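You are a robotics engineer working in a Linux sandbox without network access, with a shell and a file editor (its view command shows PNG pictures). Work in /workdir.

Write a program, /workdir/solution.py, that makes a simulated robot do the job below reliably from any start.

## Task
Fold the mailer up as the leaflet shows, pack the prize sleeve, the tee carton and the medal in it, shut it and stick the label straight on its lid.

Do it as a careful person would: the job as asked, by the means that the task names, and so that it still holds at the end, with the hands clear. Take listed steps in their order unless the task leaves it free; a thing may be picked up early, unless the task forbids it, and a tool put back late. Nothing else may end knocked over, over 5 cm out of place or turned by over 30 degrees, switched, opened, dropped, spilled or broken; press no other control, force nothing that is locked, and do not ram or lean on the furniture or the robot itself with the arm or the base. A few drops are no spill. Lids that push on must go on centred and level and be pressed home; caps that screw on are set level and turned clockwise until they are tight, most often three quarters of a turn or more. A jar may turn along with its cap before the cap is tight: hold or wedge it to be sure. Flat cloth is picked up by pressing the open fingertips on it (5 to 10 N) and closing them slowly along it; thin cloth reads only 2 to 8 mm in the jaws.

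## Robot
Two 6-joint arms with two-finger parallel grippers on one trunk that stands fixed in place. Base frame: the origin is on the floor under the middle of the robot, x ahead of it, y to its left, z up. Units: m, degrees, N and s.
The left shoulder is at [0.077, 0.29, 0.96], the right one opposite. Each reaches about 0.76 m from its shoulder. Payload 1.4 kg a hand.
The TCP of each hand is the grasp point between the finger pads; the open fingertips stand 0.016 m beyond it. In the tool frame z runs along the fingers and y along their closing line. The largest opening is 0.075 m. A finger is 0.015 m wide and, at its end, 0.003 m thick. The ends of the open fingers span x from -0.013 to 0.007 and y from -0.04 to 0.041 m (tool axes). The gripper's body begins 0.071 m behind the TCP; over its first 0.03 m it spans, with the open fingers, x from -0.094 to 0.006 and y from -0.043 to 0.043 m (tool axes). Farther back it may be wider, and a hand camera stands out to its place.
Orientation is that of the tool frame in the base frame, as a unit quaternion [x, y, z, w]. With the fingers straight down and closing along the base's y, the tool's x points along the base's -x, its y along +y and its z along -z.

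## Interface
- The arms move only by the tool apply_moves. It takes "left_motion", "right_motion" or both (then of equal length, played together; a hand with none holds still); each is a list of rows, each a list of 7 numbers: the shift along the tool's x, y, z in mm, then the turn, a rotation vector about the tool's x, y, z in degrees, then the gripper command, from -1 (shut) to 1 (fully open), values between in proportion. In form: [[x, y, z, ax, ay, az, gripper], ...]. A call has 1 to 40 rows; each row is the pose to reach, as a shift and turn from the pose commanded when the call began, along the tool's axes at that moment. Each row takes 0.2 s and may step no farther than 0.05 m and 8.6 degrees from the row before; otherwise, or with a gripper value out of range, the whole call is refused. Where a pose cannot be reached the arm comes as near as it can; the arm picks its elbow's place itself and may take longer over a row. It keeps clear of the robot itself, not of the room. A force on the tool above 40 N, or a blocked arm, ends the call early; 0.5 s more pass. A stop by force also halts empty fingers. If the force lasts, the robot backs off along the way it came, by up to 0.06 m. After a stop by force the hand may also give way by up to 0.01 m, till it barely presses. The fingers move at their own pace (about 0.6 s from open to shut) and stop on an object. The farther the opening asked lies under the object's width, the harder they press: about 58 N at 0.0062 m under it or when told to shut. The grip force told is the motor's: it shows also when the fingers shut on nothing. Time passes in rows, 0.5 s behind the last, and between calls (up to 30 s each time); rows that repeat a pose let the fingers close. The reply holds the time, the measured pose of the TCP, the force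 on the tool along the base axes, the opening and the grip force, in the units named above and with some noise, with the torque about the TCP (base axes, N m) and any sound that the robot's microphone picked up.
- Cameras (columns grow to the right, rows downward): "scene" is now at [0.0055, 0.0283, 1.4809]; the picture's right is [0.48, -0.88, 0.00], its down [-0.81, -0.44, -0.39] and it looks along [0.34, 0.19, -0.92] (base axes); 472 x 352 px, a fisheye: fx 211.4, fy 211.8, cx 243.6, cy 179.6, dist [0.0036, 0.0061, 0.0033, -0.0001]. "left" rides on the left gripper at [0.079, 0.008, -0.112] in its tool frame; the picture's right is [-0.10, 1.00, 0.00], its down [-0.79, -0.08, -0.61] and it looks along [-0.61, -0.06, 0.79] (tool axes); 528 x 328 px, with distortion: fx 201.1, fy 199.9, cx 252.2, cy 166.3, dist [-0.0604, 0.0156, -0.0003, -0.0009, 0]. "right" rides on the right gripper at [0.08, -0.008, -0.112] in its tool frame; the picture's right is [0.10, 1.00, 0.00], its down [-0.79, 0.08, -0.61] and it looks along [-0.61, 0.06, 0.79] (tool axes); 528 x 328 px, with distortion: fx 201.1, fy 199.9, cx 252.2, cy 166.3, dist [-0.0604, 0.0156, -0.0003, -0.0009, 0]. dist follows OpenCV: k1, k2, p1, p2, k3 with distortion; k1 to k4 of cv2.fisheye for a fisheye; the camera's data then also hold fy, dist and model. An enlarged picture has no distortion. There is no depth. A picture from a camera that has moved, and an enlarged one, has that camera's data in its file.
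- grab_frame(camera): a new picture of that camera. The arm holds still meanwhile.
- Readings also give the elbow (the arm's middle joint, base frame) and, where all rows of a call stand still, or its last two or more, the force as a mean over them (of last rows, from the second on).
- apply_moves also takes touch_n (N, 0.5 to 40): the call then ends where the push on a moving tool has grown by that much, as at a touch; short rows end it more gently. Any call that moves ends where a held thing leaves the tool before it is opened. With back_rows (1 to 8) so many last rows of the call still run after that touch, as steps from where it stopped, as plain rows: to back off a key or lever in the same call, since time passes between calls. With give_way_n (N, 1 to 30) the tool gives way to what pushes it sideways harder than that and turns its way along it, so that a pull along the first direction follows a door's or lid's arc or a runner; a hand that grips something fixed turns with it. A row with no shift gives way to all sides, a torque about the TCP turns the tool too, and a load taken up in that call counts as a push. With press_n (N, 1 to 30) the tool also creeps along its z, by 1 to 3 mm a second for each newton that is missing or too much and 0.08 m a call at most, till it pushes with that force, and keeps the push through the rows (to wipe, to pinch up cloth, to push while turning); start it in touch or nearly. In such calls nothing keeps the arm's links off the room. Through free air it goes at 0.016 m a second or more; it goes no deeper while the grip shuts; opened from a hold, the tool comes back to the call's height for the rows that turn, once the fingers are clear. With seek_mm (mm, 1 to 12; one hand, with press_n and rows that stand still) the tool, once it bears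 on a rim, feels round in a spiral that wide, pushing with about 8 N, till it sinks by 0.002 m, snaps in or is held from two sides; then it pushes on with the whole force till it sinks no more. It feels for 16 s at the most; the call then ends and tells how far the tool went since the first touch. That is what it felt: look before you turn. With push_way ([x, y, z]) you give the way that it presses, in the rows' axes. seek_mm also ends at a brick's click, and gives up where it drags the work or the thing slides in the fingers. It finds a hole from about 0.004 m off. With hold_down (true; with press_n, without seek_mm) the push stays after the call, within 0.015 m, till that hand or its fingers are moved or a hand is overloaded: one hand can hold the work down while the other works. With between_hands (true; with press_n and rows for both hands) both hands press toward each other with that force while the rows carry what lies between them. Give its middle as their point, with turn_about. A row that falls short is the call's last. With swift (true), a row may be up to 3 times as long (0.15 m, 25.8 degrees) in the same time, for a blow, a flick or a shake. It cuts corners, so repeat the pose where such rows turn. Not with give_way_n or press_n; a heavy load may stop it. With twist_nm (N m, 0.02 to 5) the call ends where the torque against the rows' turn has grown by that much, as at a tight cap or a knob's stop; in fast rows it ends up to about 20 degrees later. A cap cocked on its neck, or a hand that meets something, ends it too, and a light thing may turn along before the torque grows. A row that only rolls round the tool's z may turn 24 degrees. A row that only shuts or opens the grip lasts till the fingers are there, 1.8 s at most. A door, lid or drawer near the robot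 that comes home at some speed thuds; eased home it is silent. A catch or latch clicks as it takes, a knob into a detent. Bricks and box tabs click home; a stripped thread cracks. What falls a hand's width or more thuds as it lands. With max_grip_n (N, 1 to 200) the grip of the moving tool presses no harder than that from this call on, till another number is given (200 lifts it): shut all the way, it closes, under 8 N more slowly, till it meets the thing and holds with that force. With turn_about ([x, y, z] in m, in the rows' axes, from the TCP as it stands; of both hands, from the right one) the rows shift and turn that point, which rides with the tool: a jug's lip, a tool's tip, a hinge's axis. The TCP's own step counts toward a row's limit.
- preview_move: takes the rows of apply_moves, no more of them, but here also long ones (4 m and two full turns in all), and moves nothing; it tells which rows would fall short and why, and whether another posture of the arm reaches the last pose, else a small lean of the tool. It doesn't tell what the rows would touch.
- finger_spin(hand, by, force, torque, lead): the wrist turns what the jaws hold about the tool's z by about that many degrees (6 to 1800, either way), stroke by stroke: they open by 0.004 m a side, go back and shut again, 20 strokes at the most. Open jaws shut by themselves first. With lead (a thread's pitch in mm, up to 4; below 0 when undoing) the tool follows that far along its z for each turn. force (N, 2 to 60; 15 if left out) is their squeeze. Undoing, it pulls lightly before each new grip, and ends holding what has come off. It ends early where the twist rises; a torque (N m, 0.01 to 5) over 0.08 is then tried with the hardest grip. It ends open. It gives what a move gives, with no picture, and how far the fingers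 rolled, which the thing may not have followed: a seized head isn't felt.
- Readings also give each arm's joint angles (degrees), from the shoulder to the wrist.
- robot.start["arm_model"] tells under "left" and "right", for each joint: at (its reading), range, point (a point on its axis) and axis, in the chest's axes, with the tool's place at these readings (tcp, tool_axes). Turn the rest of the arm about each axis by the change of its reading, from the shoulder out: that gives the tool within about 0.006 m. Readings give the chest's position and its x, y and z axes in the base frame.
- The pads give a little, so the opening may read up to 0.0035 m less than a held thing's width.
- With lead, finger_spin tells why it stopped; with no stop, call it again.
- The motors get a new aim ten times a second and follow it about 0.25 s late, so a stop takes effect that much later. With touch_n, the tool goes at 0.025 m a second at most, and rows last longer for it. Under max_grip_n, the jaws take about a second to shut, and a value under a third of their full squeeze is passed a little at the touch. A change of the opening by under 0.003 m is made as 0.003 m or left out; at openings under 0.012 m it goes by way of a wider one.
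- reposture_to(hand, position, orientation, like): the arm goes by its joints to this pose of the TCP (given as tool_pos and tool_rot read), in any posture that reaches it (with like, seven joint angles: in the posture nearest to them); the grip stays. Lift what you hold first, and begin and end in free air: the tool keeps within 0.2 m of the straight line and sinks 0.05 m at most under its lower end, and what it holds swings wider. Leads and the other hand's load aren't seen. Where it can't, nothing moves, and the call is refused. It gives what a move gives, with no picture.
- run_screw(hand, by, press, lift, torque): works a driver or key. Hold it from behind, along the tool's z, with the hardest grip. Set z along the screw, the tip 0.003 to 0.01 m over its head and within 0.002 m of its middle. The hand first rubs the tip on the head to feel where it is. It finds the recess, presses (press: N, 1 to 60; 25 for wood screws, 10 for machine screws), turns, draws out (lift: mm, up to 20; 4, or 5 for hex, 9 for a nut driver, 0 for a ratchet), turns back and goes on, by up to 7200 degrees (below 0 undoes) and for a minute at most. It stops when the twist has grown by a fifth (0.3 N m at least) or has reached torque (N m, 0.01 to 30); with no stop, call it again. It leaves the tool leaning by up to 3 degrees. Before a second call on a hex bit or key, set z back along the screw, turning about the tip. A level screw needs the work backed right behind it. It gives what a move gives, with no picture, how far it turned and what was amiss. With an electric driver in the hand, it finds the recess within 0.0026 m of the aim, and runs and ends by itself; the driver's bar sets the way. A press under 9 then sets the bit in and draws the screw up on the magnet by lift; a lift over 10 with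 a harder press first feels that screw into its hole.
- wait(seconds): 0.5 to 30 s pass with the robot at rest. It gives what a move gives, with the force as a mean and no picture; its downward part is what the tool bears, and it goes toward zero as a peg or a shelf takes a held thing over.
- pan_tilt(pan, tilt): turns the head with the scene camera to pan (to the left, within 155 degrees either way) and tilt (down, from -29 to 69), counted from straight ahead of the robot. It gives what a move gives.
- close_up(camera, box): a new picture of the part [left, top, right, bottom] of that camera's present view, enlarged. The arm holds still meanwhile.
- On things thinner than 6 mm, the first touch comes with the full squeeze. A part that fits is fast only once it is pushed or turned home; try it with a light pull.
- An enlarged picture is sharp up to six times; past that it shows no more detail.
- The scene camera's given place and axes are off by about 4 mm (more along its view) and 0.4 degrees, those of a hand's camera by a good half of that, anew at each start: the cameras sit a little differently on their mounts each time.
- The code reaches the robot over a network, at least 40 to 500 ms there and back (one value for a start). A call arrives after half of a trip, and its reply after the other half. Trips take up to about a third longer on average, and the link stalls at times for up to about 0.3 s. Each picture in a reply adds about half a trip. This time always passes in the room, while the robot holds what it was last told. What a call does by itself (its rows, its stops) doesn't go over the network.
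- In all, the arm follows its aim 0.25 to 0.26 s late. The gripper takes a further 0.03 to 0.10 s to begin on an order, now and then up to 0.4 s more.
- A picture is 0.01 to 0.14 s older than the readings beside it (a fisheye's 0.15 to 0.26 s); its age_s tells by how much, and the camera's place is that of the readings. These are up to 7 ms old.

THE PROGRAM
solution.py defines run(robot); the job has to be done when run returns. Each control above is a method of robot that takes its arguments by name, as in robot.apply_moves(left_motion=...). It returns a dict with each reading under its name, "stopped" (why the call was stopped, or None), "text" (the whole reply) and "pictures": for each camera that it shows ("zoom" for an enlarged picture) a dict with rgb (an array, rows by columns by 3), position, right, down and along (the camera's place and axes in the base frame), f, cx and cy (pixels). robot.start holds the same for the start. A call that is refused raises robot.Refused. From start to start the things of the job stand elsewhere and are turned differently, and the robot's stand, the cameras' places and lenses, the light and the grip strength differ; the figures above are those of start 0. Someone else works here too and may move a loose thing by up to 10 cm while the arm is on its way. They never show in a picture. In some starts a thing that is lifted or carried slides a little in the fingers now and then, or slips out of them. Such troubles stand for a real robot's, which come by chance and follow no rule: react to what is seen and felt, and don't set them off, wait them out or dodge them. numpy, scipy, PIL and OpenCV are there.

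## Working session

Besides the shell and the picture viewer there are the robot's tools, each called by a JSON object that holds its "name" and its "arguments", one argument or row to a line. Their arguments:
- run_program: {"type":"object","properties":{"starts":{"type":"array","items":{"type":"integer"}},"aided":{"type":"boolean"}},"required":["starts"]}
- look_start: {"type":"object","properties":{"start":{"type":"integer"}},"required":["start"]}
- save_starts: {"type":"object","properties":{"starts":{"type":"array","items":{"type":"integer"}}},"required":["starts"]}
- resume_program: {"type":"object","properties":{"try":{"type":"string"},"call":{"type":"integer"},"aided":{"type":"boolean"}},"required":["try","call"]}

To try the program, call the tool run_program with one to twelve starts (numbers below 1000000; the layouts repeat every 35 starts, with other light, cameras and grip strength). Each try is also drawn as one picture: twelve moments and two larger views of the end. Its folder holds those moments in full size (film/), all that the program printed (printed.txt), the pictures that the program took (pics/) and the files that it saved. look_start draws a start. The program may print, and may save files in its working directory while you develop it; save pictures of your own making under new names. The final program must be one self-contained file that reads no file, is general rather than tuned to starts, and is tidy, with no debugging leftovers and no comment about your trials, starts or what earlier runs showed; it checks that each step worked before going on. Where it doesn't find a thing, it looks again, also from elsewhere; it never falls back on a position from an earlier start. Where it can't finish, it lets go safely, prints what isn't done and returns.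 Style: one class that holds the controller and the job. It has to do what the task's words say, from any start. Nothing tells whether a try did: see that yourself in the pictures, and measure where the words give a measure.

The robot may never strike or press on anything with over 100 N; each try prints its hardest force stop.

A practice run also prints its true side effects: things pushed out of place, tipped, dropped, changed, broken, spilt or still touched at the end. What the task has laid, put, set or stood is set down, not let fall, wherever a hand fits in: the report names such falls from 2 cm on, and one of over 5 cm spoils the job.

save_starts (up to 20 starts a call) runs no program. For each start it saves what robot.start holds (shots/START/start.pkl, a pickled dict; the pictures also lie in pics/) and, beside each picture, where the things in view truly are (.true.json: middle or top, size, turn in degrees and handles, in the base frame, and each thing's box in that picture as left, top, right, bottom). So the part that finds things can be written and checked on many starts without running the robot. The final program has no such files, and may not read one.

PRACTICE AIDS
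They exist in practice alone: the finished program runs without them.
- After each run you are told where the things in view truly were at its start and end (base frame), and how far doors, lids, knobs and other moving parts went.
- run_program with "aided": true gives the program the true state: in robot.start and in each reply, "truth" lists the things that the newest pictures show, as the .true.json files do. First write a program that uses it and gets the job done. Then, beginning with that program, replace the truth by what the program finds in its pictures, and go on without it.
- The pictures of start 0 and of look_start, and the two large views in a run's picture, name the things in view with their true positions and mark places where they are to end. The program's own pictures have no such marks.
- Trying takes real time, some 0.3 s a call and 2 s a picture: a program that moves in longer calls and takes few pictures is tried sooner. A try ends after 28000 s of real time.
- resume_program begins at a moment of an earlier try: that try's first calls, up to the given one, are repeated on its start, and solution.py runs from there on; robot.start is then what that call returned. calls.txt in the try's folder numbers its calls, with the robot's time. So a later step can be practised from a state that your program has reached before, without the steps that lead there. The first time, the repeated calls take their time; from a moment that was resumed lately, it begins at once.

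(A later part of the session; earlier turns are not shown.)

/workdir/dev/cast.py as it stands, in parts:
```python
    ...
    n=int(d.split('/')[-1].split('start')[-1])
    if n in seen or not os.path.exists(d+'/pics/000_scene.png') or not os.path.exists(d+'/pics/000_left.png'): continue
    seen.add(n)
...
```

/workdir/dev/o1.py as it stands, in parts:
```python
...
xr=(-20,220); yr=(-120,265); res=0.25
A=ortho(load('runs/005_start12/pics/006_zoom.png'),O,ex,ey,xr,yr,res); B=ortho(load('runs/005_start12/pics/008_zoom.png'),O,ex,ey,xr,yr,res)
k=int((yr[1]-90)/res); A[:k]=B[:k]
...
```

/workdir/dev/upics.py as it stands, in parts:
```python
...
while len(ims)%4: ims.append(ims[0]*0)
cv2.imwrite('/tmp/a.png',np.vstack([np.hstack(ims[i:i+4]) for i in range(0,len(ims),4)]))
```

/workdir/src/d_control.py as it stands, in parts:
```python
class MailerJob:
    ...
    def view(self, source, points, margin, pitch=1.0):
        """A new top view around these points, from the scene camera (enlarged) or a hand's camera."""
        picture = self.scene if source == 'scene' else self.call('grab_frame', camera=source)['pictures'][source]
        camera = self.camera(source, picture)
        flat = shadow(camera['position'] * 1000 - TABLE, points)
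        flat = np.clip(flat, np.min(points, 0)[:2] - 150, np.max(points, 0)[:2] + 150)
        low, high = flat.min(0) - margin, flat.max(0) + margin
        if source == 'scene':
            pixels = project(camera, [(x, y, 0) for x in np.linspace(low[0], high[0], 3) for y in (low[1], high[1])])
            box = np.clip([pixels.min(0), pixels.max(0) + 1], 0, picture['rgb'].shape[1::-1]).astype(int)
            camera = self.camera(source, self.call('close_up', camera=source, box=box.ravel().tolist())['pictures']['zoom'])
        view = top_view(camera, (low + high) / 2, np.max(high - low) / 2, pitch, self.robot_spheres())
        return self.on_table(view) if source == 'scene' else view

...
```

```bash
cd /workdir && ls runs/142_start358/film; ls runs/142_start358/pics/*.png | tail -45 | sed 's/.*\///' | tr '\n' ' '; cat > dev/ends.py <<'E'
import sys,cv2,numpy as np,glob
ims=[]
for d in sorted(glob.glob(f'/workdir/runs/{sys.argv[1]}_start*')):
    P=sorted(glob.glob(d+'/pics/*.png'),key=lambda f:int(f.split('/')[-1].split('_')[0]))[3:]
    C=[l.split() for l in open(d+'/calls.txt')]
    waits=[i for i,c in enumerate(C) if c[3]=='wait' and 10<float(c[1])-float(C[i-1][1])<12.5]
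    k=sum(c[3] in('grab_frame','close_up') for c in C[:waits[0]])
    j=max(i for i in range(k) if P[i].endswith('_scene.png'))
    Z=[f for f in P if f.endswith('zoom.png')]
    a=[f for f in P[:j] if f.endswith('zoom.png')][-2]
    for f in (a,sorted(glob.glob(d+'/film/*'))[-1]):
        im=cv2.imread(f)
        if 'film' in f:
            h,w=im.shape[:2]; im=im[h//5:h*4//5,w//5:w*4//5]
        im=cv2.resize(im,(266,200),interpolation=cv2.INTER_AREA); cv2.putText(im,d[-3:],(4,16),0,0.6,(0,255,255),2); ims.append(im)
while len(ims)%6: ims.append(ims[0]*0)
cv2.imwrite('/tmp/a.png',np.vstack([np.hstack(ims[i:i+6]) for i in range(0,len(ims),6)]))
E
python3 dev/ends.py 142
```

```text
00_0s.png
01_49s.png
02_141s.png
03_326s.png
04_542s.png
05_700s.png
06_914s.png
07_1038s.png
08_1170s.png
09_1285s.png
10_1432s.png
11_1609s.png
600_zoom.png 601_zoom.png 603_left.png 606_left.png 609_left.png 611_zoom.png 616_zoom.png 617_zoom.png 618_zoom.png 619_zoom.png 620_scene.png 621_zoom.png 623_right.png 626_right.png 629_right.png 631_zoom.png 636_zoom.png 637_zoom.png 638_scene.png 640_zoom.png 642_zoom.png 644_zoom.png 654_zoom.png 655_scene.png 657_zoom.png 663_zoom.png 665_zoom.png 667_zoom.png 669_zoom.png 679_zoom.png 680_scene.png 682_zoom.png 690_zoom.png 692_zoom.png 705_zoom.png 707_zoom.png 709_zoom.png 710_zoom.png 711_zoom.png 712_zoom.png 718_zoom.png 719_zoom.png 727_zoom.png 728_zoom.png 730_zoom.png 
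```

View /tmp/a.png

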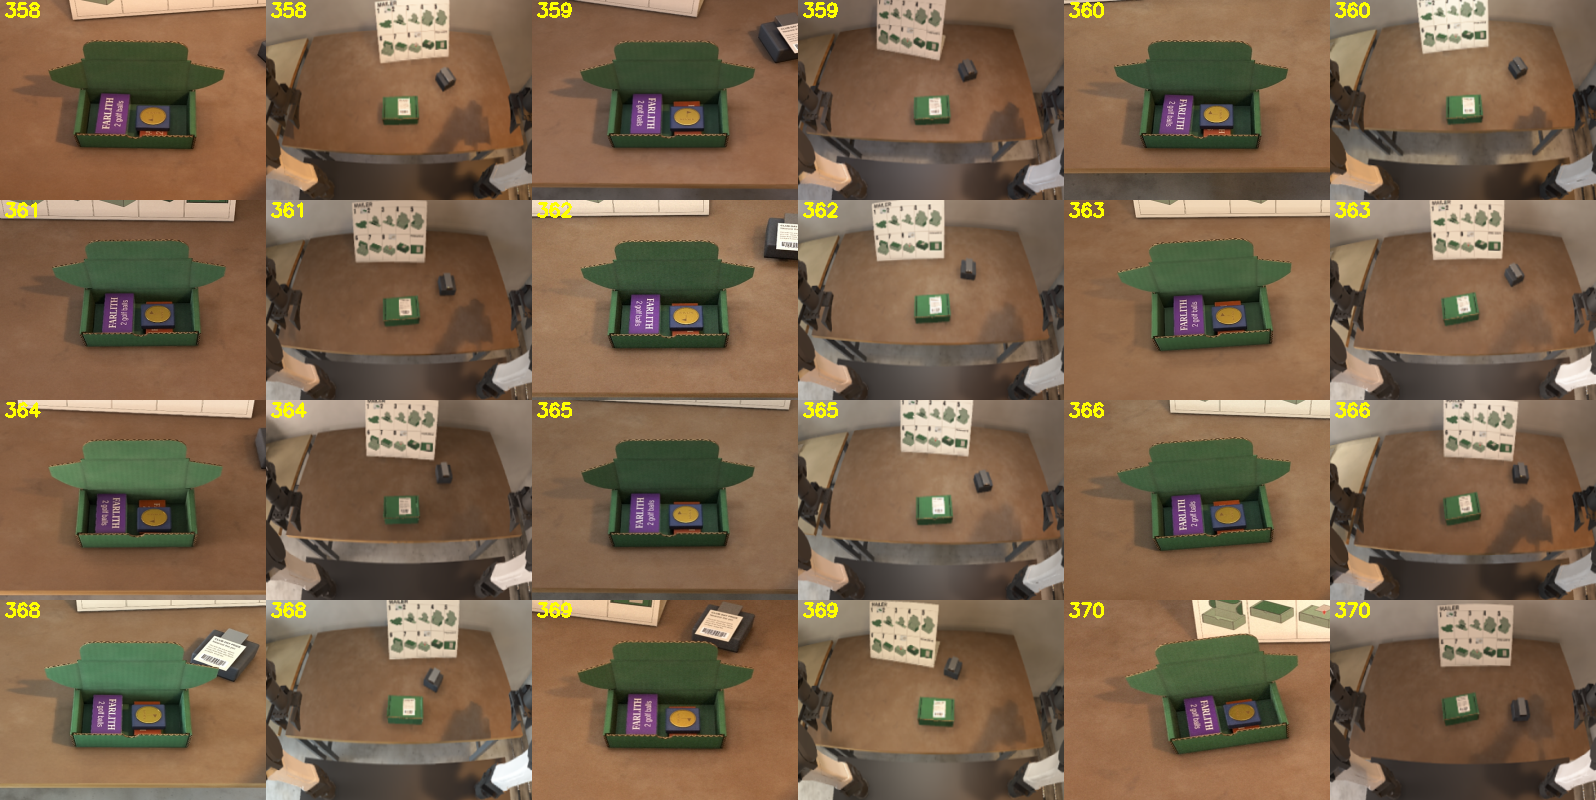

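{"name": "run_program", "arguments": {
  "starts": [371,372,373,374,375,376,377,378,379,380,381,384]
}}

```text
start 371: the program ran to its end; ended at 1242 s after 512 calls; force stops 0; side effects: none; picture: runs/143_start371/film.png
truly, at the start (base frame, m): mailer middle [0.458, -0.062, 0.741], turned -129.0 degrees; prize sleeve middle [0.539, 0.241, 0.761], turned -96.0 degrees; mailer inside top [0.461, -0.065, 0.743], turned -129.0 degrees; tee carton middle [0.639, 0.233, 0.749], turned 119.0 degrees; medal middle [0.442, -0.421, 0.749], turned 148.0 degrees; label middle [0.638, -0.351, 0.804], turned -92.0 degrees; mailer right inner wall middle [0.348, -0.198, 0.741], turned to -0.0 degrees (shut 90.0, open 0.0); mailer right wall top middle [0.368, -0.174, 0.741], turned to -0.0 degrees (shut 90.0, open 0.0); mailer right outer wall middle [0.388, -0.149, 0.741], turned to -0.0 degrees (shut 90.0, open 0.0); mailer right back ear middle [0.454, -0.189, 0.741], turned to 0.0 degrees (shut 90.0, open 0.0); mailer right front ear middle [0.335, -0.093, 0.741], turned to -0.0 degrees (shut 90.0, open 0.0); mailer right lid wing middle [0.519, -0.23, 0.741], turned to 0.0 degrees (shut 90.0, open 0.0); mailer back wall middle [0.518, -0.111, 0.741], turned to -0.0 degrees (shut 90.0, open 0.0); mailer front wall middle [0.398, -0.014, 0.741], turned to 0.0 degrees (shut 90.0, open 0.0); mailer lid middle [0.577, -0.158, 0.741], turned to -0.0 degrees (shut 90.0, open 0.0); mailer tuck flap middle [0.634, -0.203, 0.741], turned to -0.0 degrees (shut 90.0, open 0.0)
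truly, at the end (base frame, m): mailer middle [0.409, 0.023, 0.741], turned -92.0 degrees; prize sleeve middle [0.412, 0.057, 0.764], turned -2.0 degrees; tee carton middle [0.408, -0.003, 0.752], turned 178.0 degrees; label middle [0.413, 0.008, 0.798], turned -92.0 degrees; mailer left wall top middle [0.412, 0.103, 0.798], turned to 94.7 degrees (shut 90.0, open 0.0); mailer left front ear middle [0.384, 0.104, 0.769], turned to 89.4 degrees (shut 90.0, open 0.0); mailer left outer wall middle [0.412, 0.106, 0.77], turned to 89.5 degrees (shut 90.0, open 0.0); mailer left inner wall middle [0.412, 0.099, 0.77], turned to 84.5 degrees (shut 90.0, open 0.0); mailer left lid wing middle [0.413, 0.095, 0.776], turned to 88.9 degrees (shut 90.0, open 0.0)
truly, parts that move: mailer right inner wall turns from 90 (shut) to 0 (open) degrees: -0 at the start, -1.6 to 110.9 on the way, 84.8 at the end; mailer right wall top turns from 90 (shut) to 0 (open) degrees: -0 at the start, -0.1 to 99.3 on the way, 94.4 at the end; mailer right outer wall turns from 90 (shut) to 0 (open) degrees: -0 at the start, -1 to 90.4 on the way, 89.5 at the end; mailer right back ear turns from 90 (shut) to 0 (open) degrees: 0 at the start, -1.4 to 138.1 on the way, 89.4 at the end; mailer right front ear turns from 90 (shut) to 0 (open) degrees: -0 at the start, -25.6 to 144.4 on the way, 89.4 at the end; mailer right lid wing turns from 90 (shut) to 0 (open) degrees: 0 at the start, 0 to 143 on the way, 88.9 at the end; mailer back wall turns from 90 (shut) to 0 (open) degrees: -0 at the start, -0.1 to 137.4 on the way, 91.3 at the end; mailer front wall turns from 90 (shut) to 0 (open) degrees: 0 at the start, 0 to 147.3 on the way, 89.1 at the end
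The mailer is folded, packed, shut and labelled.

start 372: the program ran to its end; ended at 1221 s after 516 calls; force stops 0; side effects: none; picture: runs/143_start372/film.png
truly, at the start (base frame, m): mailer middle [0.381, 0.127, 0.741], turned -83.0 degrees; prize sleeve middle [0.515, 0.434, 0.761], turned 109.0 degrees; mailer inside top [0.385, 0.128, 0.743], turned -83.0 degrees; tee carton middle [0.417, 0.442, 0.749], turned -29.0 degrees; medal middle [0.487, -0.104, 0.749], turned 171.0 degrees; label middle [0.601, -0.04, 0.804], turned -97.0 degrees; mailer left wall top middle [0.363, 0.27, 0.741], turned to -0.0 degrees (shut 90.0, open 0.0); mailer left outer wall middle [0.367, 0.238, 0.741], turned to -0.0 degrees (shut 90.0, open 0.0); mailer left inner wall middle [0.36, 0.301, 0.741], turned to -0.0 degrees (shut 90.0, open 0.0); mailer left front ear middle [0.293, 0.218, 0.741], turned to -0.0 degrees (shut 90.0, open 0.0); mailer left back ear middle [0.444, 0.237, 0.741], turned to 0.0 degrees (shut 90.0, open 0.0); mailer front wall middle [0.305, 0.118, 0.741], turned to 0.0 degrees (shut 90.0, open 0.0); mailer back wall middle [0.458, 0.137, 0.741], turned to -0.0 degrees (shut 90.0, open 0.0); mailer left lid wing middle [0.522, 0.238, 0.741], turned to 0.0 degrees (shut 90.0, open 0.0); mailer lid middle [0.534, 0.146, 0.741], turned to -0.0 degrees (shut 90.0, open 0.0); mailer right front ear middle [0.318, 0.017, 0.741], turned to -0.0 degrees (shut 90.0, open 0.0)
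truly, at the end (base frame, m): mailer middle [0.408, -0.006, 0.741], turned -90.0 degrees; prize sleeve middle [0.41, 0.029, 0.764], turned -1.0 degrees; mailer inside top [0.412, -0.006, 0.743], turned -90.0 degrees; tee carton middle [0.41, -0.032, 0.752], turned 0.0 degrees; label middle [0.409, -0.024, 0.798], turned -89.0 degrees; mailer left wall top middle [0.408, 0.074, 0.798], turned to 94.7 degrees (shut 90.0, open 0.0); mailer right wall top middle [0.408, -0.086, 0.798], turned to 94.7 degrees (shut 90.0, open 0.0)
truly, parts that move: mailer left wall top turns from 90 (shut) to 0 (open) degrees: -0 at the start, -0 to 98.3 on the way, 94.7 at the end; mailer left outer wall turns from 90 (shut) to 0 (open) degrees: -0 at the start, -2.4 to 90.4 on the way, 89.5 at the end; mailer left inner wall turns from 90 (shut) to 0 (open) degrees: -0 at the start, -0.1 to 109 on the way, 84.5 at the end; mailer left front ear turns from 90 (shut) to 0 (open) degrees: -0 at the start, -26.1 to 145.1 on the way, 89.4 at the end; mailer left back ear turns from 90 (shut) to 0 (open) degrees: 0 at the start, -1.5 to 138 on the way, 89.4 at the end; mailer front wall turns from 90 (shut) to 0 (open) degrees: 0 at the start, 0 to 147.4 on the way, 89.1 at the end; mailer back wall turns from 90 (shut) to 0 (open) degrees: -0 at the start, -0 to 137.2 on the way, 91.3 at the end; mailer left lid wing turns from 90 (shut) to 0 (open) degrees: 0 at the start, -13.7 to 144.5 on the way, 88.9 at the end
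The mailer is folded, packed, shut and labelled.

start 373: the program ran to its end; ended at 1353 s after 556 calls; force stops 0; side effects: none; picture: runs/143_start373/film.png
truly, at the start (base frame, m): mailer middle [0.421, 0.089, 0.741], turned -104.0 degrees; prize sleeve middle [0.643, 0.24, 0.761], turned 55.0 degrees; mailer inside top [0.425, 0.088, 0.743], turned -104.0 degrees; tee carton middle [0.432, 0.389, 0.749], turned -22.0 degrees; medal middle [0.401, -0.228, 0.749], turned -63.0 degrees; label middle [0.653, -0.235, 0.804], turned -118.0 degrees; mailer right inner wall middle [0.378, -0.081, 0.741], turned to -0.0 degrees (shut 90.0, open 0.0); mailer right wall top middle [0.386, -0.051, 0.741], turned to -0.0 degrees (shut 90.0, open 0.0); mailer right outer wall middle [0.394, -0.02, 0.741], turned to -0.0 degrees (shut 90.0, open 0.0); mailer right front ear middle [0.323, 0.009, 0.741], turned to -0.0 degrees (shut 90.0, open 0.0); mailer left front ear middle [0.372, 0.205, 0.741], turned to -0.0 degrees (shut 90.0, open 0.0); mailer right back ear middle [0.47, -0.028, 0.741], turned to 0.0 degrees (shut 90.0, open 0.0); mailer front wall middle [0.346, 0.108, 0.741], turned to 0.0 degrees (shut 90.0, open 0.0); mailer left outer wall middle [0.448, 0.198, 0.741], turned to -0.0 degrees (shut 90.0, open 0.0); mailer left wall top middle [0.456, 0.229, 0.741], turned to -0.0 degrees (shut 90.0, open 0.0); mailer left inner wall middle [0.463, 0.259, 0.741], turned to -0.0 degrees (shut 90.0, open 0.0)
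truly, at the end (base frame, m): mailer middle [0.408, 0.017, 0.741], turned -85.0 degrees; prize sleeve middle [0.408, 0.052, 0.764], turned 5.0 degrees; tee carton middle [0.417, -0.007, 0.752], turned 5.0 degrees; label middle [0.412, 0.0, 0.798], turned -85.0 degrees; mailer left wall top middle [0.402, 0.097, 0.798], turned to 94.8 degrees (shut 90.0, open 0.0); mailer left front ear middle [0.374, 0.094, 0.769], turned to 89.4 degrees (shut 90.0, open 0.0); mailer left outer wall middle [0.402, 0.1, 0.77], turned to 89.5 degrees (shut 90.0, open 0.0); mailer left inner wall middle [0.402, 0.093, 0.77], turned to 84.5 degrees (shut 90.0, open 0.0); mailer left lid wing middle [0.404, 0.089, 0.776], turned to 88.9 degrees (shut 90.0, open 0.0)
truly, parts that move: mailer right inner wall turns from 90 (shut) to 0 (open) degrees: -0 at the start, -0.1 to 109.9 on the way, 84.5 at the end; mailer right wall top turns from 90 (shut) to 0 (open) degrees: -0 at the start, -0.2 to 98.3 on the way, 94.7 at the end; mailer right outer wall turns from 90 (shut) to 0 (open) degrees: -0 at the start, -1.7 to 90.4 on the way, 89.5 at the end; mailer right front ear turns from 90 (shut) to 0 (open) degrees: -0 at the start, -23.3 to 144.7 on the way, 89.4 at the end; mailer left front ear turns from 90 (shut) to 0 (open) degrees: -0 at the start, -23.3 to 144.5 on the way, 89.4 at the end; mailer right back ear turns from 90 (shut) to 0 (open) degrees: 0 at the start, -1.3 to 137.6 on the way, 89.4 at the end; mailer front wall turns from 90 (shut) to 0 (open) degrees: 0 at the start, 0 to 146.5 on the way, 89.1 at the end; mailer left outer wall turns from 90 (shut) to 0 (open) degrees: -0 at the start, -2.2 to 90.4 on the way, 89.5 at the end
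The mailer is folded, packed, shut and labelled.

start 374: the program ran to its end; ended at 1322 s after 540 calls; force stops 0; side effects: none; picture: runs/143_start374/film.png
truly, at the start (base frame, m): mailer middle [0.376, 0.159, 0.741], turned -79.0 degrees; prize sleeve middle [0.642, 0.316, 0.761], turned 171.0 degrees; mailer inside top [0.38, 0.16, 0.743], turned -79.0 degrees; tee carton middle [0.494, 0.42, 0.749], turned -131.0 degrees; medal middle [0.391, -0.204, 0.749], turned 170.0 degrees; label middle [0.519, -0.158, 0.804], turned -105.0 degrees; mailer left front ear middle [0.282, 0.243, 0.741], turned to -0.0 degrees (shut 90.0, open 0.0); mailer left outer wall middle [0.354, 0.269, 0.741], turned to -0.0 degrees (shut 90.0, open 0.0); mailer right front ear middle [0.322, 0.045, 0.741], turned to -0.0 degrees (shut 90.0, open 0.0); mailer left wall top middle [0.348, 0.3, 0.741], turned to -0.0 degrees (shut 90.0, open 0.0); mailer front wall middle [0.301, 0.144, 0.741], turned to 0.0 degrees (shut 90.0, open 0.0); mailer left inner wall middle [0.342, 0.33, 0.741], turned to -0.0 degrees (shut 90.0, open 0.0); mailer left back ear middle [0.431, 0.273, 0.741], turned to 0.0 degrees (shut 90.0, open 0.0); mailer right wall top middle [0.404, 0.018, 0.741], turned to -0.0 degrees (shut 90.0, open 0.0); mailer back wall middle [0.452, 0.174, 0.741], turned to -0.0 degrees (shut 90.0, open 0.0); mailer right inner wall middle [0.411, -0.012, 0.741], turned to -0.0 degrees (shut 90.0, open 0.0)
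truly, at the end (base frame, m): mailer middle [0.412, -0.035, 0.741], turned -100.0 degrees; prize sleeve middle [0.42, 0.002, 0.764], turned 170.0 degrees; tee carton middle [0.411, -0.058, 0.752], turned 170.0 degrees; label middle [0.41, -0.053, 0.798], turned -100.0 degrees; mailer right wall top middle [0.398, -0.114, 0.798], turned to 94.7 degrees (shut 90.0, open 0.0); mailer right front ear middle [0.37, -0.109, 0.769], turned to 89.4 degrees (shut 90.0, open 0.0); mailer right outer wall middle [0.397, -0.117, 0.77], turned to 89.5 degrees (shut 90.0, open 0.0); mailer right inner wall middle [0.398, -0.11, 0.77], turned to 84.5 degrees (shut 90.0, open 0.0); mailer right lid wing middle [0.4, -0.106, 0.776], turned to 88.9 degrees (shut 90.0, open 0.0)
truly, parts that move: mailer left front ear turns from 90 (shut) to 0 (open) degrees: -0 at the start, -24.2 to 144.7 on the way, 89.4 at the end; mailer left outer wall turns from 90 (shut) to 0 (open) degrees: -0 at the start, -2.3 to 90.4 on the way, 89.5 at the end; mailer right front ear turns from 90 (shut) to 0 (open) degrees: -0 at the start, -24.2 to 144.6 on the way, 89.4 at the end; mailer left wall top turns from 90 (shut) to 0 (open) degrees: -0 at the start, -0 to 100.8 on the way, 94.8 at the end; mailer front wall turns from 90 (shut) to 0 (open) degrees: 0 at the start, 0 to 146.8 on the way, 89.1 at the end; mailer left inner wall turns from 90 (shut) to 0 (open) degrees: -0 at the start, -0 to 104.3 on the way, 84.5 at the end; mailer left back ear turns from 90 (shut) to 0 (open) degrees: 0 at the start, -1.5 to 137.5 on the way, 89.4 at the end; mailer right wall top turns from 90 (shut) to 0 (open) degrees: -0 at the start, -0 to 98.7 on the way, 94.7 at the end
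The mailer is folded, packed, shut and labelled.

start 375: the program ran to its end; ended at 1422 s after 546 calls; force stops 0; side effects: none; picture: runs/143_start375/film.png
truly, at the start (base frame, m): mailer middle [0.323, 0.035, 0.741], turned -108.0 degrees; prize sleeve middle [0.514, 0.254, 0.761], turned 112.0 degrees; mailer inside top [0.327, 0.034, 0.743], turned -108.0 degrees; tee carton middle [0.365, 0.297, 0.749], turned -141.0 degrees; medal middle [0.298, -0.239, 0.749], turned -46.0 degrees; label middle [0.469, -0.234, 0.804], turned -119.0 degrees; mailer left wall top middle [0.368, 0.172, 0.741], turned to -0.0 degrees (shut 90.0, open 0.0); mailer left outer wall middle [0.358, 0.141, 0.741], turned to -0.0 degrees (shut 90.0, open 0.0); mailer right outer wall middle [0.288, -0.072, 0.741], turned to -0.0 degrees (shut 90.0, open 0.0); mailer right back ear middle [0.363, -0.085, 0.741], turned to 0.0 degrees (shut 90.0, open 0.0); mailer right wall top middle [0.278, -0.102, 0.741], turned to -0.0 degrees (shut 90.0, open 0.0); mailer left inner wall middle [0.377, 0.201, 0.741], turned to -0.0 degrees (shut 90.0, open 0.0); mailer right inner wall middle [0.268, -0.131, 0.741], turned to -0.0 degrees (shut 90.0, open 0.0); mailer left front ear middle [0.282, 0.155, 0.741], turned to -0.0 degrees (shut 90.0, open 0.0); mailer left back ear middle [0.427, 0.107, 0.741], turned to 0.0 degrees (shut 90.0, open 0.0); mailer right front ear middle [0.219, -0.037, 0.741], turned to -0.0 degrees (shut 90.0, open 0.0)
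truly, at the end (base frame, m): mailer middle [0.402, 0.037, 0.741], turned -83.0 degrees; prize sleeve middle [0.399, 0.073, 0.764], turned -173.0 degrees; tee carton middle [0.409, 0.012, 0.752], turned -173.0 degrees; label middle [0.403, 0.021, 0.798], turned -81.0 degrees; label block middle [0.493, -0.247, 0.772], turned -119.0 degrees; mailer left wall top middle [0.391, 0.117, 0.798], turned to 94.7 degrees (shut 90.0, open 0.0); mailer left front ear middle [0.363, 0.113, 0.769], turned to 89.4 degrees (shut 90.0, open 0.0); mailer left outer wall middle [0.391, 0.12, 0.77], turned to 89.5 degrees (shut 90.0, open 0.0); mailer left inner wall middle [0.392, 0.113, 0.77], turned to 84.6 degrees (shut 90.0, open 0.0); mailer left lid wing middle [0.393, 0.109, 0.776], turned to 88.9 degrees (shut 90.0, open 0.0)
truly, parts that move: mailer left wall top turns from 90 (shut) to 0 (open) degrees: -0 at the start, -0.3 to 98.6 on the way, 94.7 at the end; mailer left outer wall turns from 90 (shut) to 0 (open) degrees: -0 at the start, -1.7 to 90.4 on the way, 89.5 at the end; mailer right outer wall turns from 90 (shut) to 0 (open) degrees: -0 at the start, -2 to 90.4 on the way, 89.5 at the end; mailer right back ear turns from 90 (shut) to 0 (open) degrees: 0 at the start, -1.4 to 137.7 on the way, 89.4 at the end; mailer right wall top turns from 90 (shut) to 0 (open) degrees: -0 at the start, -0.3 to 98.5 on the way, 94.7 at the end; mailer left inner wall turns from 90 (shut) to 0 (open) degrees: -0 at the start, -0.1 to 107.7 on the way, 84.6 at the end; mailer right inner wall turns from 90 (shut) to 0 (open) degrees: -0 at the start, -0.2 to 110.7 on the way, 84.5 at the end; mailer left front ear turns from 90 (shut) to 0 (open) degrees: -0 at the start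, -24.7 to 144.3 on the way, 89.4 at the end
The mailer is folded, packed, shut and labelled.

start 376: the program ran to its end; ended at 1371 s after 577 calls; force stops 0; side effects: none; picture: runs/143_start376/film.png
truly, at the start (base frame, m): mailer middle [0.493, 0.099, 0.741], turned 55.0 degrees; prize sleeve middle [0.476, 0.328, 0.761], turned -128.0 degrees; mailer inside top [0.489, 0.102, 0.743], turned 55.0 degrees; tee carton middle [0.322, 0.353, 0.749], turned -156.0 degrees; medal middle [0.46, -0.233, 0.749], turned 72.0 degrees; label middle [0.595, -0.072, 0.804], turned -79.0 degrees; mailer tuck flap middle [0.309, 0.23, 0.741], turned to -0.0 degrees (shut 90.0, open 0.0); mailer lid middle [0.367, 0.188, 0.741], turned to -0.0 degrees (shut 90.0, open 0.0); mailer left inner wall middle [0.391, -0.043, 0.741], turned to -0.0 degrees (shut 90.0, open 0.0); mailer right lid wing middle [0.421, 0.264, 0.741], turned to 0.0 degrees (shut 90.0, open 0.0); mailer left wall top middle [0.409, -0.018, 0.741], turned to -0.0 degrees (shut 90.0, open 0.0); mailer left lid wing middle [0.314, 0.113, 0.741], turned to 0.0 degrees (shut 90.0, open 0.0); mailer left outer wall middle [0.428, 0.008, 0.741], turned to -0.0 degrees (shut 90.0, open 0.0); mailer back wall middle [0.429, 0.144, 0.741], turned to -0.0 degrees (shut 90.0, open 0.0); mailer left back ear middle [0.372, 0.061, 0.741], turned to 0.0 degrees (shut 90.0, open 0.0); mailer right back ear middle [0.489, 0.226, 0.741], turned to 0.0 degrees (shut 90.0, open 0.0)
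truly, at the end (base frame, m): mailer middle [0.391, 0.004, 0.741], turned -91.0 degrees; prize sleeve middle [0.394, 0.039, 0.764], turned 178.0 degrees; tee carton middle [0.396, -0.021, 0.752], turned 179.0 degrees; label middle [0.393, -0.016, 0.798], turned -91.0 degrees; mailer left wall top middle [0.392, 0.084, 0.798], turned to 94.7 degrees (shut 90.0, open 0.0); mailer left front ear middle [0.364, 0.084, 0.769], turned to 89.4 degrees (shut 90.0, open 0.0); mailer right wall top middle [0.39, -0.077, 0.798], turned to 94.7 degrees (shut 90.0, open 0.0); mailer right front ear middle [0.362, -0.076, 0.769], turned to 89.4 degrees (shut 90.0, open 0.0); mailer left outer wall middle [0.393, 0.087, 0.77], turned to 89.5 degrees (shut 90.0, open 0.0)
truly, parts that move: mailer tuck flap turns from 90 (shut) to 0 (open) degrees: -0 at the start, -9.9 to 137 on the way, 88.1 at the end; mailer lid turns from 90 (shut) to 0 (open) degrees: -0 at the start, -12.3 to 91.5 on the way, 91.4 at the end; mailer left inner wall turns from 90 (shut) to 0 (open) degrees: -0 at the start, -0 to 109.9 on the way, 84.5 at the end; mailer right lid wing turns from 90 (shut) to 0 (open) degrees: 0 at the start, -1.5 to 144.9 on the way, 88.9 at the end; mailer left wall top turns from 90 (shut) to 0 (open) degrees: -0 at the start, -0.5 to 98.2 on the way, 94.7 at the end; mailer left lid wing turns from 90 (shut) to 0 (open) degrees: 0 at the start, -12.8 to 144.9 on the way, 88.9 at the end; mailer left outer wall turns from 90 (shut) to 0 (open) degrees: -0 at the start, -3.4 to 90.4 on the way, 89.5 at the end; mailer back wall turns from 90 (shut) to 0 (open) degrees: -0 at the start, -0 to 137.3 on the way, 91.3 at the end
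The mailer is folded, packed, shut and labelled.

start 377: the program ran to its end; ended at 1330 s after 539 calls; force stops 0; side effects: none; picture: runs/143_start377/film.png
truly, at the start (base frame, m): mailer middle [0.392, 0.021, 0.741], turned -72.0 degrees; prize sleeve middle [0.576, 0.208, 0.761], turned -176.0 degrees; mailer inside top [0.396, 0.023, 0.743], turned -72.0 degrees; tee carton middle [0.444, 0.247, 0.749], turned -17.0 degrees; medal middle [0.428, -0.296, 0.749], turned -150.0 degrees; label middle [0.552, -0.197, 0.804], turned -61.0 degrees; mailer right front ear middle [0.352, -0.099, 0.741], turned to -0.0 degrees (shut 90.0, open 0.0); mailer front wall middle [0.319, -0.003, 0.741], turned to 0.0 degrees (shut 90.0, open 0.0); mailer right outer wall middle [0.428, -0.085, 0.741], turned to -0.0 degrees (shut 90.0, open 0.0); mailer left front ear middle [0.288, 0.093, 0.741], turned to -0.0 degrees (shut 90.0, open 0.0); mailer right wall top middle [0.438, -0.115, 0.741], turned to -0.0 degrees (shut 90.0, open 0.0); mailer right inner wall middle [0.448, -0.144, 0.741], turned to -0.0 degrees (shut 90.0, open 0.0); mailer left outer wall middle [0.357, 0.128, 0.741], turned to -0.0 degrees (shut 90.0, open 0.0); mailer right back ear middle [0.497, -0.05, 0.741], turned to 0.0 degrees (shut 90.0, open 0.0); mailer back wall middle [0.466, 0.046, 0.741], turned to -0.0 degrees (shut 90.0, open 0.0); mailer left wall top middle [0.347, 0.158, 0.741], turned to -0.0 degrees (shut 90.0, open 0.0)
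truly, at the end (base frame, m): mailer middle [0.398, -0.002, 0.741], turned -91.0 degrees; prize sleeve middle [0.401, 0.034, 0.764], turned 178.0 degrees; mailer inside top [0.402, -0.002, 0.743], turned -91.0 degrees; tee carton middle [0.401, -0.027, 0.752], turned -1.0 degrees; label middle [0.399, -0.025, 0.798], turned -92.0 degrees; mailer right wall top middle [0.396, -0.082, 0.798], turned to 94.7 degrees (shut 90.0, open 0.0); mailer left wall top middle [0.399, 0.078, 0.798], turned to 94.7 degrees (shut 90.0, open 0.0); mailer right front ear middle [0.368, -0.082, 0.769], turned to 89.4 degrees (shut 90.0, open 0.0); mailer left front ear middle [0.371, 0.079, 0.769], turned to 89.4 degrees (shut 90.0, open 0.0)
truly, parts that move: mailer right front ear turns from 90 (shut) to 0 (open) degrees: -0 at the start, -23.5 to 144.7 on the way, 89.4 at the end; mailer front wall turns from 90 (shut) to 0 (open) degrees: 0 at the start, 0 to 146.6 on the way, 89.1 at the end; mailer right outer wall turns from 90 (shut) to 0 (open) degrees: -0 at the start, -1.9 to 90.4 on the way, 89.5 at the end; mailer left front ear turns from 90 (shut) to 0 (open) degrees: -0 at the start, -23.5 to 144.3 on the way, 89.4 at the end; mailer right wall top turns from 90 (shut) to 0 (open) degrees: -0 at the start, -0.3 to 98.8 on the way, 94.7 at the end; mailer right inner wall turns from 90 (shut) to 0 (open) degrees: -0 at the start, -0 to 110.4 on the way, 84.5 at the end; mailer left outer wall turns from 90 (shut) to 0 (open) degrees: -0 at the start, -1.9 to 90.4 on the way, 89.5 at the end; mailer right back ear turns from 90 (shut) to 0 (open) degrees: 0 at the start, -1.4 to 137.7 on the way, 89.4 at the end
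The mailer is folded, packed, shut and labelled.

start 378: the program ran to its end; ended at 1282 s after 517 calls; force stops 0; side effects: none; picture: runs/143_start378/film.png
truly, at the start (base frame, m): mailer middle [0.448, 0.033, 0.741], turned -75.0 degrees; mailer inside top [0.452, 0.034, 0.743], turned -75.0 degrees; tee carton middle [0.507, 0.377, 0.749], turned -82.0 degrees; medal middle [0.521, -0.267, 0.749], turned 23.0 degrees; label middle [0.566, -0.138, 0.804], turned -104.0 degrees; mailer right front ear middle [0.401, -0.084, 0.741], turned to -0.0 degrees (shut 90.0, open 0.0); mailer front wall middle [0.374, 0.013, 0.741], turned to 0.0 degrees (shut 90.0, open 0.0); mailer right outer wall middle [0.477, -0.075, 0.741], turned to -0.0 degrees (shut 90.0, open 0.0); mailer right wall top middle [0.485, -0.106, 0.741], turned to -0.0 degrees (shut 90.0, open 0.0); mailer left front ear middle [0.349, 0.111, 0.741], turned to -0.0 degrees (shut 90.0, open 0.0); mailer right inner wall middle [0.493, -0.136, 0.741], turned to -0.0 degrees (shut 90.0, open 0.0); mailer left wall top middle [0.412, 0.172, 0.741], turned to -0.0 degrees (shut 90.0, open 0.0); mailer left inner wall middle [0.404, 0.202, 0.741], turned to -0.0 degrees (shut 90.0, open 0.0); mailer left outer wall middle [0.42, 0.141, 0.741], turned to -0.0 degrees (shut 90.0, open 0.0); mailer right back ear middle [0.548, -0.046, 0.741], turned to 0.0 degrees (shut 90.0, open 0.0); mailer back wall middle [0.523, 0.053, 0.741], turned to -0.0 degrees (shut 90.0, open 0.0)
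truly, at the end (base frame, m): mailer middle [0.414, -0.015, 0.741], turned -97.0 degrees; prize sleeve middle [0.421, 0.022, 0.764], turned 173.0 degrees; mailer inside top [0.418, -0.016, 0.743], turned -97.0 degrees; tee carton middle [0.414, -0.039, 0.752], turned -8.0 degrees; label middle [0.411, -0.036, 0.798], turned -98.0 degrees; mailer right wall top middle [0.404, -0.095, 0.798], turned to 94.7 degrees (shut 90.0, open 0.0); mailer right front ear middle [0.376, -0.091, 0.769], turned to 89.4 degrees (shut 90.0, open 0.0); mailer right outer wall middle [0.404, -0.098, 0.77], turned to 89.5 degrees (shut 90.0, open 0.0); mailer right inner wall middle [0.404, -0.091, 0.77], turned to 84.5 degrees (shut 90.0, open 0.0); mailer right lid wing middle [0.406, -0.087, 0.776], turned to 88.9 degrees (shut 90.0, open 0.0)
truly, parts that move: mailer right front ear turns from 90 (shut) to 0 (open) degrees: -0 at the start, -24.6 to 144.8 on the way, 89.4 at the end; mailer front wall turns from 90 (shut) to 0 (open) degrees: 0 at the start, 0 to 147 on the way, 89.1 at the end; mailer right outer wall turns from 90 (shut) to 0 (open) degrees: -0 at the start, -0.3 to 90.5 on the way, 89.5 at the end; mailer right wall top turns from 90 (shut) to 0 (open) degrees: -0 at the start, -0.2 to 98.6 on the way, 94.7 at the end; mailer left front ear turns from 90 (shut) to 0 (open) degrees: -0 at the start, -24.6 to 145.5 on the way, 89.4 at the end; mailer right inner wall turns from 90 (shut) to 0 (open) degrees: -0 at the start, -0.1 to 102.5 on the way, 84.5 at the end; mailer left wall top turns from 90 (shut) to 0 (open) degrees: -0 at the start, -0 to 98.2 on the way, 94.7 at the end; mailer left inner wall turns from 90 (shut) to 0 (open) degrees: -0 at the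 start, -0 to 108.7 on the way, 84.5 at the end
The mailer is folded, packed, shut and labelled.

start 379: the program ran to its end; ended at 1255 s after 526 calls; force stops 0; side effects: none; picture: runs/143_start379/film.png
truly, at the start (base frame, m): mailer middle [0.356, -0.069, 0.741], turned -121.0 degrees; prize sleeve middle [0.582, 0.193, 0.761], turned -126.0 degrees; mailer inside top [0.359, -0.072, 0.743], turned -121.0 degrees; tee carton middle [0.366, 0.225, 0.749], turned 141.0 degrees; medal middle [0.452, -0.317, 0.749], turned -150.0 degrees; label middle [0.567, -0.298, 0.804], turned -88.0 degrees; mailer left front ear middle [0.343, 0.056, 0.741], turned to -0.0 degrees (shut 90.0, open 0.0); mailer front wall middle [0.29, -0.03, 0.741], turned to 0.0 degrees (shut 90.0, open 0.0); mailer left outer wall middle [0.414, 0.027, 0.741], turned to -0.0 degrees (shut 90.0, open 0.0); mailer left wall top middle [0.43, 0.054, 0.741], turned to -0.0 degrees (shut 90.0, open 0.0); mailer right front ear middle [0.239, -0.117, 0.741], turned to -0.0 degrees (shut 90.0, open 0.0); mailer left inner wall middle [0.446, 0.08, 0.741], turned to -0.0 degrees (shut 90.0, open 0.0); mailer left back ear middle [0.473, -0.022, 0.741], turned to 0.0 degrees (shut 90.0, open 0.0); mailer right outer wall middle [0.298, -0.166, 0.741], turned to -0.0 degrees (shut 90.0, open 0.0); mailer back wall middle [0.423, -0.109, 0.741], turned to -0.0 degrees (shut 90.0, open 0.0); mailer right inner wall middle [0.266, -0.219, 0.741], turned to -0.0 degrees (shut 90.0, open 0.0)
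truly, at the end (base frame, m): mailer middle [0.411, 0.049, 0.741], turned -81.0 degrees; prize sleeve middle [0.408, 0.084, 0.764], turned -172.0 degrees; tee carton middle [0.417, 0.024, 0.752], turned -171.0 degrees; label middle [0.415, 0.031, 0.798], turned -81.0 degrees; mailer left wall top middle [0.398, 0.128, 0.798], turned to 94.7 degrees (shut 90.0, open 0.0); mailer left front ear middle [0.371, 0.124, 0.769], turned to 89.4 degrees (shut 90.0, open 0.0); mailer left outer wall middle [0.398, 0.132, 0.77], turned to 89.5 degrees (shut 90.0, open 0.0); mailer left inner wall middle [0.399, 0.125, 0.77], turned to 84.5 degrees (shut 90.0, open 0.0); mailer left lid wing middle [0.401, 0.121, 0.776], turned to 88.9 degrees (shut 90.0, open 0.0)
truly, parts that move: mailer left front ear turns from 90 (shut) to 0 (open) degrees: -0 at the start, -24.8 to 144.9 on the way, 89.4 at the end; mailer front wall turns from 90 (shut) to 0 (open) degrees: 0 at the start, 0 to 147 on the way, 89.1 at the end; mailer left outer wall turns from 90 (shut) to 0 (open) degrees: -0 at the start, -2.4 to 90.4 on the way, 89.5 at the end; mailer left wall top turns from 90 (shut) to 0 (open) degrees: -0 at the start, -0.3 to 104.6 on the way, 94.7 at the end; mailer right front ear turns from 90 (shut) to 0 (open) degrees: -0 at the start, -24.8 to 144.8 on the way, 89.4 at the end; mailer left inner wall turns from 90 (shut) to 0 (open) degrees: -0 at the start, -0.1 to 106.5 on the way, 84.5 at the end; mailer left back ear turns from 90 (shut) to 0 (open) degrees: 0 at the start, -1.7 to 137.6 on the way, 89.4 at the end; mailer right outer wall turns from 90 (shut) to 0 (open) degrees: -0 at the start, -0.8 to 90.5 on the way, 89.5 at the end
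The mailer is folded, packed, shut and labelled.

start 380: the program ran to its end; ended at 100 s after 78 calls; force stops 0; side effects: none; picture: runs/143_start380/film.png
truly, at the start (base frame, m): mailer middle [0.269, 0.039, 0.741], turned -91.0 degrees; prize sleeve middle [0.471, 0.275, 0.761], turned 7.0 degrees; mailer inside top [0.273, 0.039, 0.743], turned -91.0 degrees; tee carton middle [0.309, 0.345, 0.749], turned 149.0 degrees; medal middle [0.26, -0.24, 0.749], turned -134.0 degrees; label middle [0.516, -0.263, 0.804], turned -101.0 degrees; mailer left back ear middle [0.346, 0.139, 0.741], turned to 0.0 degrees (shut 90.0, open 0.0); mailer left lid wing middle [0.423, 0.13, 0.741], turned to 0.0 degrees (shut 90.0, open 0.0); mailer left outer wall middle [0.27, 0.151, 0.741], turned to -0.0 degrees (shut 90.0, open 0.0); mailer left wall top middle [0.27, 0.183, 0.741], turned to -0.0 degrees (shut 90.0, open 0.0); mailer left inner wall middle [0.271, 0.214, 0.741], turned to -0.0 degrees (shut 90.0, open 0.0); mailer back wall middle [0.346, 0.038, 0.741], turned to -0.0 degrees (shut 90.0, open 0.0); mailer lid middle [0.422, 0.037, 0.741], turned to -0.0 degrees (shut 90.0, open 0.0); mailer right wall top middle [0.267, -0.105, 0.741], turned to -0.0 degrees (shut 90.0, open 0.0); mailer right outer wall middle [0.267, -0.073, 0.741], turned to -0.0 degrees (shut 90.0, open 0.0); mailer right inner wall middle [0.267, -0.136, 0.741], turned to -0.0 degrees (shut 90.0, open 0.0)
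truly, at the end (base frame, m): mailer middle [0.269, 0.039, 0.741], turned -91.0 degrees; prize sleeve middle [0.471, 0.275, 0.761], turned 7.0 degrees; mailer inside top [0.273, 0.039, 0.743], turned -91.0 degrees; medal middle [0.26, -0.24, 0.749], turned -134.0 degrees; label middle [0.516, -0.263, 0.804], turned -101.0 degrees; mailer left inner wall middle [0.271, 0.214, 0.741], turned to -0.0 degrees (shut 90.0, open 0.0); mailer left front ear middle [0.194, 0.141, 0.741], turned to -0.0 degrees (shut 90.0, open 0.0); mailer left wall top middle [0.27, 0.183, 0.741], turned to -0.0 degrees (shut 90.0, open 0.0); mailer left outer wall middle [0.27, 0.151, 0.741], turned to -0.0 degrees (shut 90.0, open 0.0); mailer left back ear middle [0.346, 0.139, 0.741], turned to 0.0 degrees (shut 90.0, open 0.0); mailer front wall middle [0.192, 0.04, 0.741], turned to -0.0 degrees (shut 90.0, open 0.0); mailer back wall middle [0.346, 0.038, 0.741], turned to -0.0 degrees (shut 90.0, open 0.0); mailer left lid wing middle [0.423, 0.13, 0.741], turned to 0.0 degrees (shut 90.0, open 0.0); mailer right front ear middle [0.192, -0.061, 0.741], turned to -0.0 degrees (shut 90.0, open 0.0); mailer lid middle [0.422, 0.037, 0.741], turned to -0.0 degrees (shut 90.0, open 0.0); mailer right outer wall middle [0.267, -0.073, 0.741], turned to -0.0 degrees (shut 90.0, open 0.0)
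truly, parts that move: mailer left back ear turns from 90 (shut) to 0 (open) degrees: 0 at the start, 0 to 0 on the way, 0 at the end; mailer left lid wing turns from 90 (shut) to 0 (open) degrees: 0 at the start, 0 to 0 on the way, 0 at the end; mailer left outer wall turns from 90 (shut) to 0 (open) degrees: -0 at the start, -0 to -0 on the way, -0 at the end; mailer left wall top turns from 90 (shut) to 0 (open) degrees: -0 at the start, -0 to -0 on the way, -0 at the end; mailer left inner wall turns from 90 (shut) to 0 (open) degrees: -0 at the start, -0 to -0 on the way, -0 at the end; mailer back wall turns from 90 (shut) to 0 (open) degrees: -0 at the start, -0 to -0 on the way, -0 at the end; mailer lid turns from 90 (shut) to 0 (open) degrees: -0 at the start, -0 to -0 on the way, -0 at the end; mailer right wall top turns from 90 (shut) to 0 (open) degrees: -0 at the start, -0 to -0 on the way, -0 at the end
Gave up calibrating the left arm: a move was cut short (out of reach). Not done: calibrating the left arm, calibrating the right arm, planning the work, folding the front wall, bending a back ear, folding the back wall, folding the left ears, folding the right ears, folding the left side wall, folding the right side wall, packing the sleeve, packing the tee carton, packing the medal, folding the left wing, folding the right wing, folding the flap, shutting the lid, laying the label on, pressing the label down.

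start 381: the program ran to its end; ended at 1196 s after 527 calls; force stops 0; side effects: none; picture: runs/143_start381/film.png
truly, at the start (base frame, m): mailer middle [0.349, -0.109, 0.741], turned -91.0 degrees; prize sleeve middle [0.277, 0.179, 0.761], turned -85.0 degrees; mailer inside top [0.353, -0.109, 0.743], turned -91.0 degrees; tee carton middle [0.428, 0.141, 0.749], turned -21.0 degrees; medal middle [0.337, -0.367, 0.749], turned 175.0 degrees; label middle [0.46, -0.349, 0.804], turned -119.0 degrees; mailer left front ear middle [0.274, -0.006, 0.741], turned to -0.0 degrees (shut 90.0, open 0.0); mailer left wall top middle [0.351, 0.035, 0.741], turned to -0.0 degrees (shut 90.0, open 0.0); mailer left inner wall middle [0.351, 0.066, 0.741], turned to -0.0 degrees (shut 90.0, open 0.0); mailer left outer wall middle [0.35, 0.003, 0.741], turned to -0.0 degrees (shut 90.0, open 0.0); mailer right outer wall middle [0.348, -0.221, 0.741], turned to -0.0 degrees (shut 90.0, open 0.0); mailer right wall top middle [0.347, -0.252, 0.741], turned to -0.0 degrees (shut 90.0, open 0.0); mailer right front ear middle [0.272, -0.209, 0.741], turned to -0.0 degrees (shut 90.0, open 0.0); mailer right inner wall middle [0.347, -0.283, 0.741], turned to -0.0 degrees (shut 90.0, open 0.0); mailer right back ear middle [0.424, -0.211, 0.741], turned to 0.0 degrees (shut 90.0, open 0.0); mailer front wall middle [0.272, -0.108, 0.741], turned to 0.0 degrees (shut 90.0, open 0.0)
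truly, at the end (base frame, m): mailer middle [0.412, 0.016, 0.741], turned -87.0 degrees; prize sleeve middle [0.413, 0.051, 0.764], turned 2.0 degrees; tee carton middle [0.416, -0.009, 0.752], turned 2.0 degrees; label middle [0.415, -0.002, 0.798], turned -87.0 degrees; label block middle [0.485, -0.362, 0.772], turned -119.0 degrees; mailer left wall top middle [0.408, 0.096, 0.798], turned to 94.7 degrees (shut 90.0, open 0.0); mailer left front ear middle [0.38, 0.094, 0.769], turned to 89.4 degrees (shut 90.0, open 0.0); mailer left outer wall middle [0.408, 0.099, 0.77], turned to 89.5 degrees (shut 90.0, open 0.0); mailer left inner wall middle [0.409, 0.092, 0.77], turned to 84.5 degrees (shut 90.0, open 0.0); mailer left lid wing middle [0.41, 0.088, 0.776], turned to 88.9 degrees (shut 90.0, open 0.0)
truly, parts that move: mailer left front ear turns from 90 (shut) to 0 (open) degrees: -0 at the start, -25.9 to 145.3 on the way, 89.4 at the end; mailer left wall top turns from 90 (shut) to 0 (open) degrees: -0 at the start, -0 to 100.7 on the way, 94.7 at the end; mailer left inner wall turns from 90 (shut) to 0 (open) degrees: -0 at the start, -0 to 109.8 on the way, 84.5 at the end; mailer left outer wall turns from 90 (shut) to 0 (open) degrees: -0 at the start, -2.4 to 90.4 on the way, 89.5 at the end; mailer right outer wall turns from 90 (shut) to 0 (open) degrees: -0 at the start, -1.7 to 90.4 on the way, 89.5 at the end; mailer right wall top turns from 90 (shut) to 0 (open) degrees: -0 at the start, -0.2 to 98.5 on the way, 94.7 at the end; mailer right front ear turns from 90 (shut) to 0 (open) degrees: -0 at the start, -25.9 to 144.6 on the way, 89.4 at the end; mailer right inner wall turns from 90 (shut) to 0 (open) degrees: -0 at the start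, -0 to 110.6 on the way, 84.5 at the end
The mailer is folded, packed, shut and labelled.

start 384: the program ran to its end; ended at 1196 s after 541 calls; force stops 0; side effects: none; picture: runs/143_start384/film.png
truly, at the start (base frame, m): mailer middle [0.456, 0.008, 0.741], turned -56.0 degrees; prize sleeve middle [0.383, 0.268, 0.761], turned 103.0 degrees; mailer inside top [0.459, 0.01, 0.743], turned -56.0 degrees; tee carton middle [0.547, 0.297, 0.749], turned -50.0 degrees; medal middle [0.4, -0.306, 0.749], turned 105.0 degrees; label middle [0.566, -0.238, 0.804], turned -69.0 degrees; mailer front wall middle [0.392, -0.036, 0.741], turned to 0.0 degrees (shut 90.0, open 0.0); mailer right front ear middle [0.451, -0.119, 0.741], turned to -0.0 degrees (shut 90.0, open 0.0); mailer left front ear middle [0.336, 0.048, 0.741], turned to -0.0 degrees (shut 90.0, open 0.0); mailer right outer wall middle [0.519, -0.085, 0.741], turned to -0.0 degrees (shut 90.0, open 0.0); mailer right wall top middle [0.537, -0.111, 0.741], turned to -0.0 degrees (shut 90.0, open 0.0); mailer left outer wall middle [0.393, 0.1, 0.741], turned to -0.0 degrees (shut 90.0, open 0.0); mailer right inner wall middle [0.555, -0.137, 0.741], turned to -0.0 degrees (shut 90.0, open 0.0); mailer left wall top middle [0.375, 0.126, 0.741], turned to -0.0 degrees (shut 90.0, open 0.0); mailer back wall middle [0.52, 0.052, 0.741], turned to -0.0 degrees (shut 90.0, open 0.0); mailer left inner wall middle [0.357, 0.152, 0.741], turned to -0.0 degrees (shut 90.0, open 0.0)
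truly, at the end (base frame, m): mailer middle [0.407, -0.027, 0.741], turned -96.0 degrees; prize sleeve middle [0.413, 0.006, 0.764], turned 173.0 degrees; tee carton middle [0.406, -0.055, 0.752], turned -7.0 degrees; label middle [0.409, -0.049, 0.798], turned -96.0 degrees; mailer right wall top middle [0.398, -0.107, 0.798], turned to 94.7 degrees (shut 90.0, open 0.0); mailer right front ear middle [0.37, -0.104, 0.769], turned to 89.4 degrees (shut 90.0, open 0.0); mailer right outer wall middle [0.397, -0.11, 0.77], turned to 89.5 degrees (shut 90.0, open 0.0); mailer right inner wall middle [0.398, -0.103, 0.77], turned to 84.5 degrees (shut 90.0, open 0.0); mailer right lid wing middle [0.4, -0.099, 0.776], turned to 88.9 degrees (shut 90.0, open 0.0)
truly, parts that move: mailer front wall turns from 90 (shut) to 0 (open) degrees: 0 at the start, 0 to 147.4 on the way, 89.1 at the end; mailer right front ear turns from 90 (shut) to 0 (open) degrees: -0 at the start, -25.8 to 144.4 on the way, 89.4 at the end; mailer left front ear turns from 90 (shut) to 0 (open) degrees: -0 at the start, -25.8 to 144.7 on the way, 89.4 at the end; mailer right outer wall turns from 90 (shut) to 0 (open) degrees: -0 at the start, -2.1 to 90.4 on the way, 89.5 at the end; mailer right wall top turns from 90 (shut) to 0 (open) degrees: -0 at the start, -0.2 to 98.2 on the way, 94.7 at the end; mailer left outer wall turns from 90 (shut) to 0 (open) degrees: -0 at the start, -1.7 to 90.5 on the way, 89.5 at the end; mailer right inner wall turns from 90 (shut) to 0 (open) degrees: -0 at the start, -0.2 to 109.9 on the way, 84.5 at the end; mailer left wall top turns from 90 (shut) to 0 (open) degrees: -0 at the start, -0 to 95 on the way, 94.7 at the end
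The mailer is folded, packed, shut and labelled.
```

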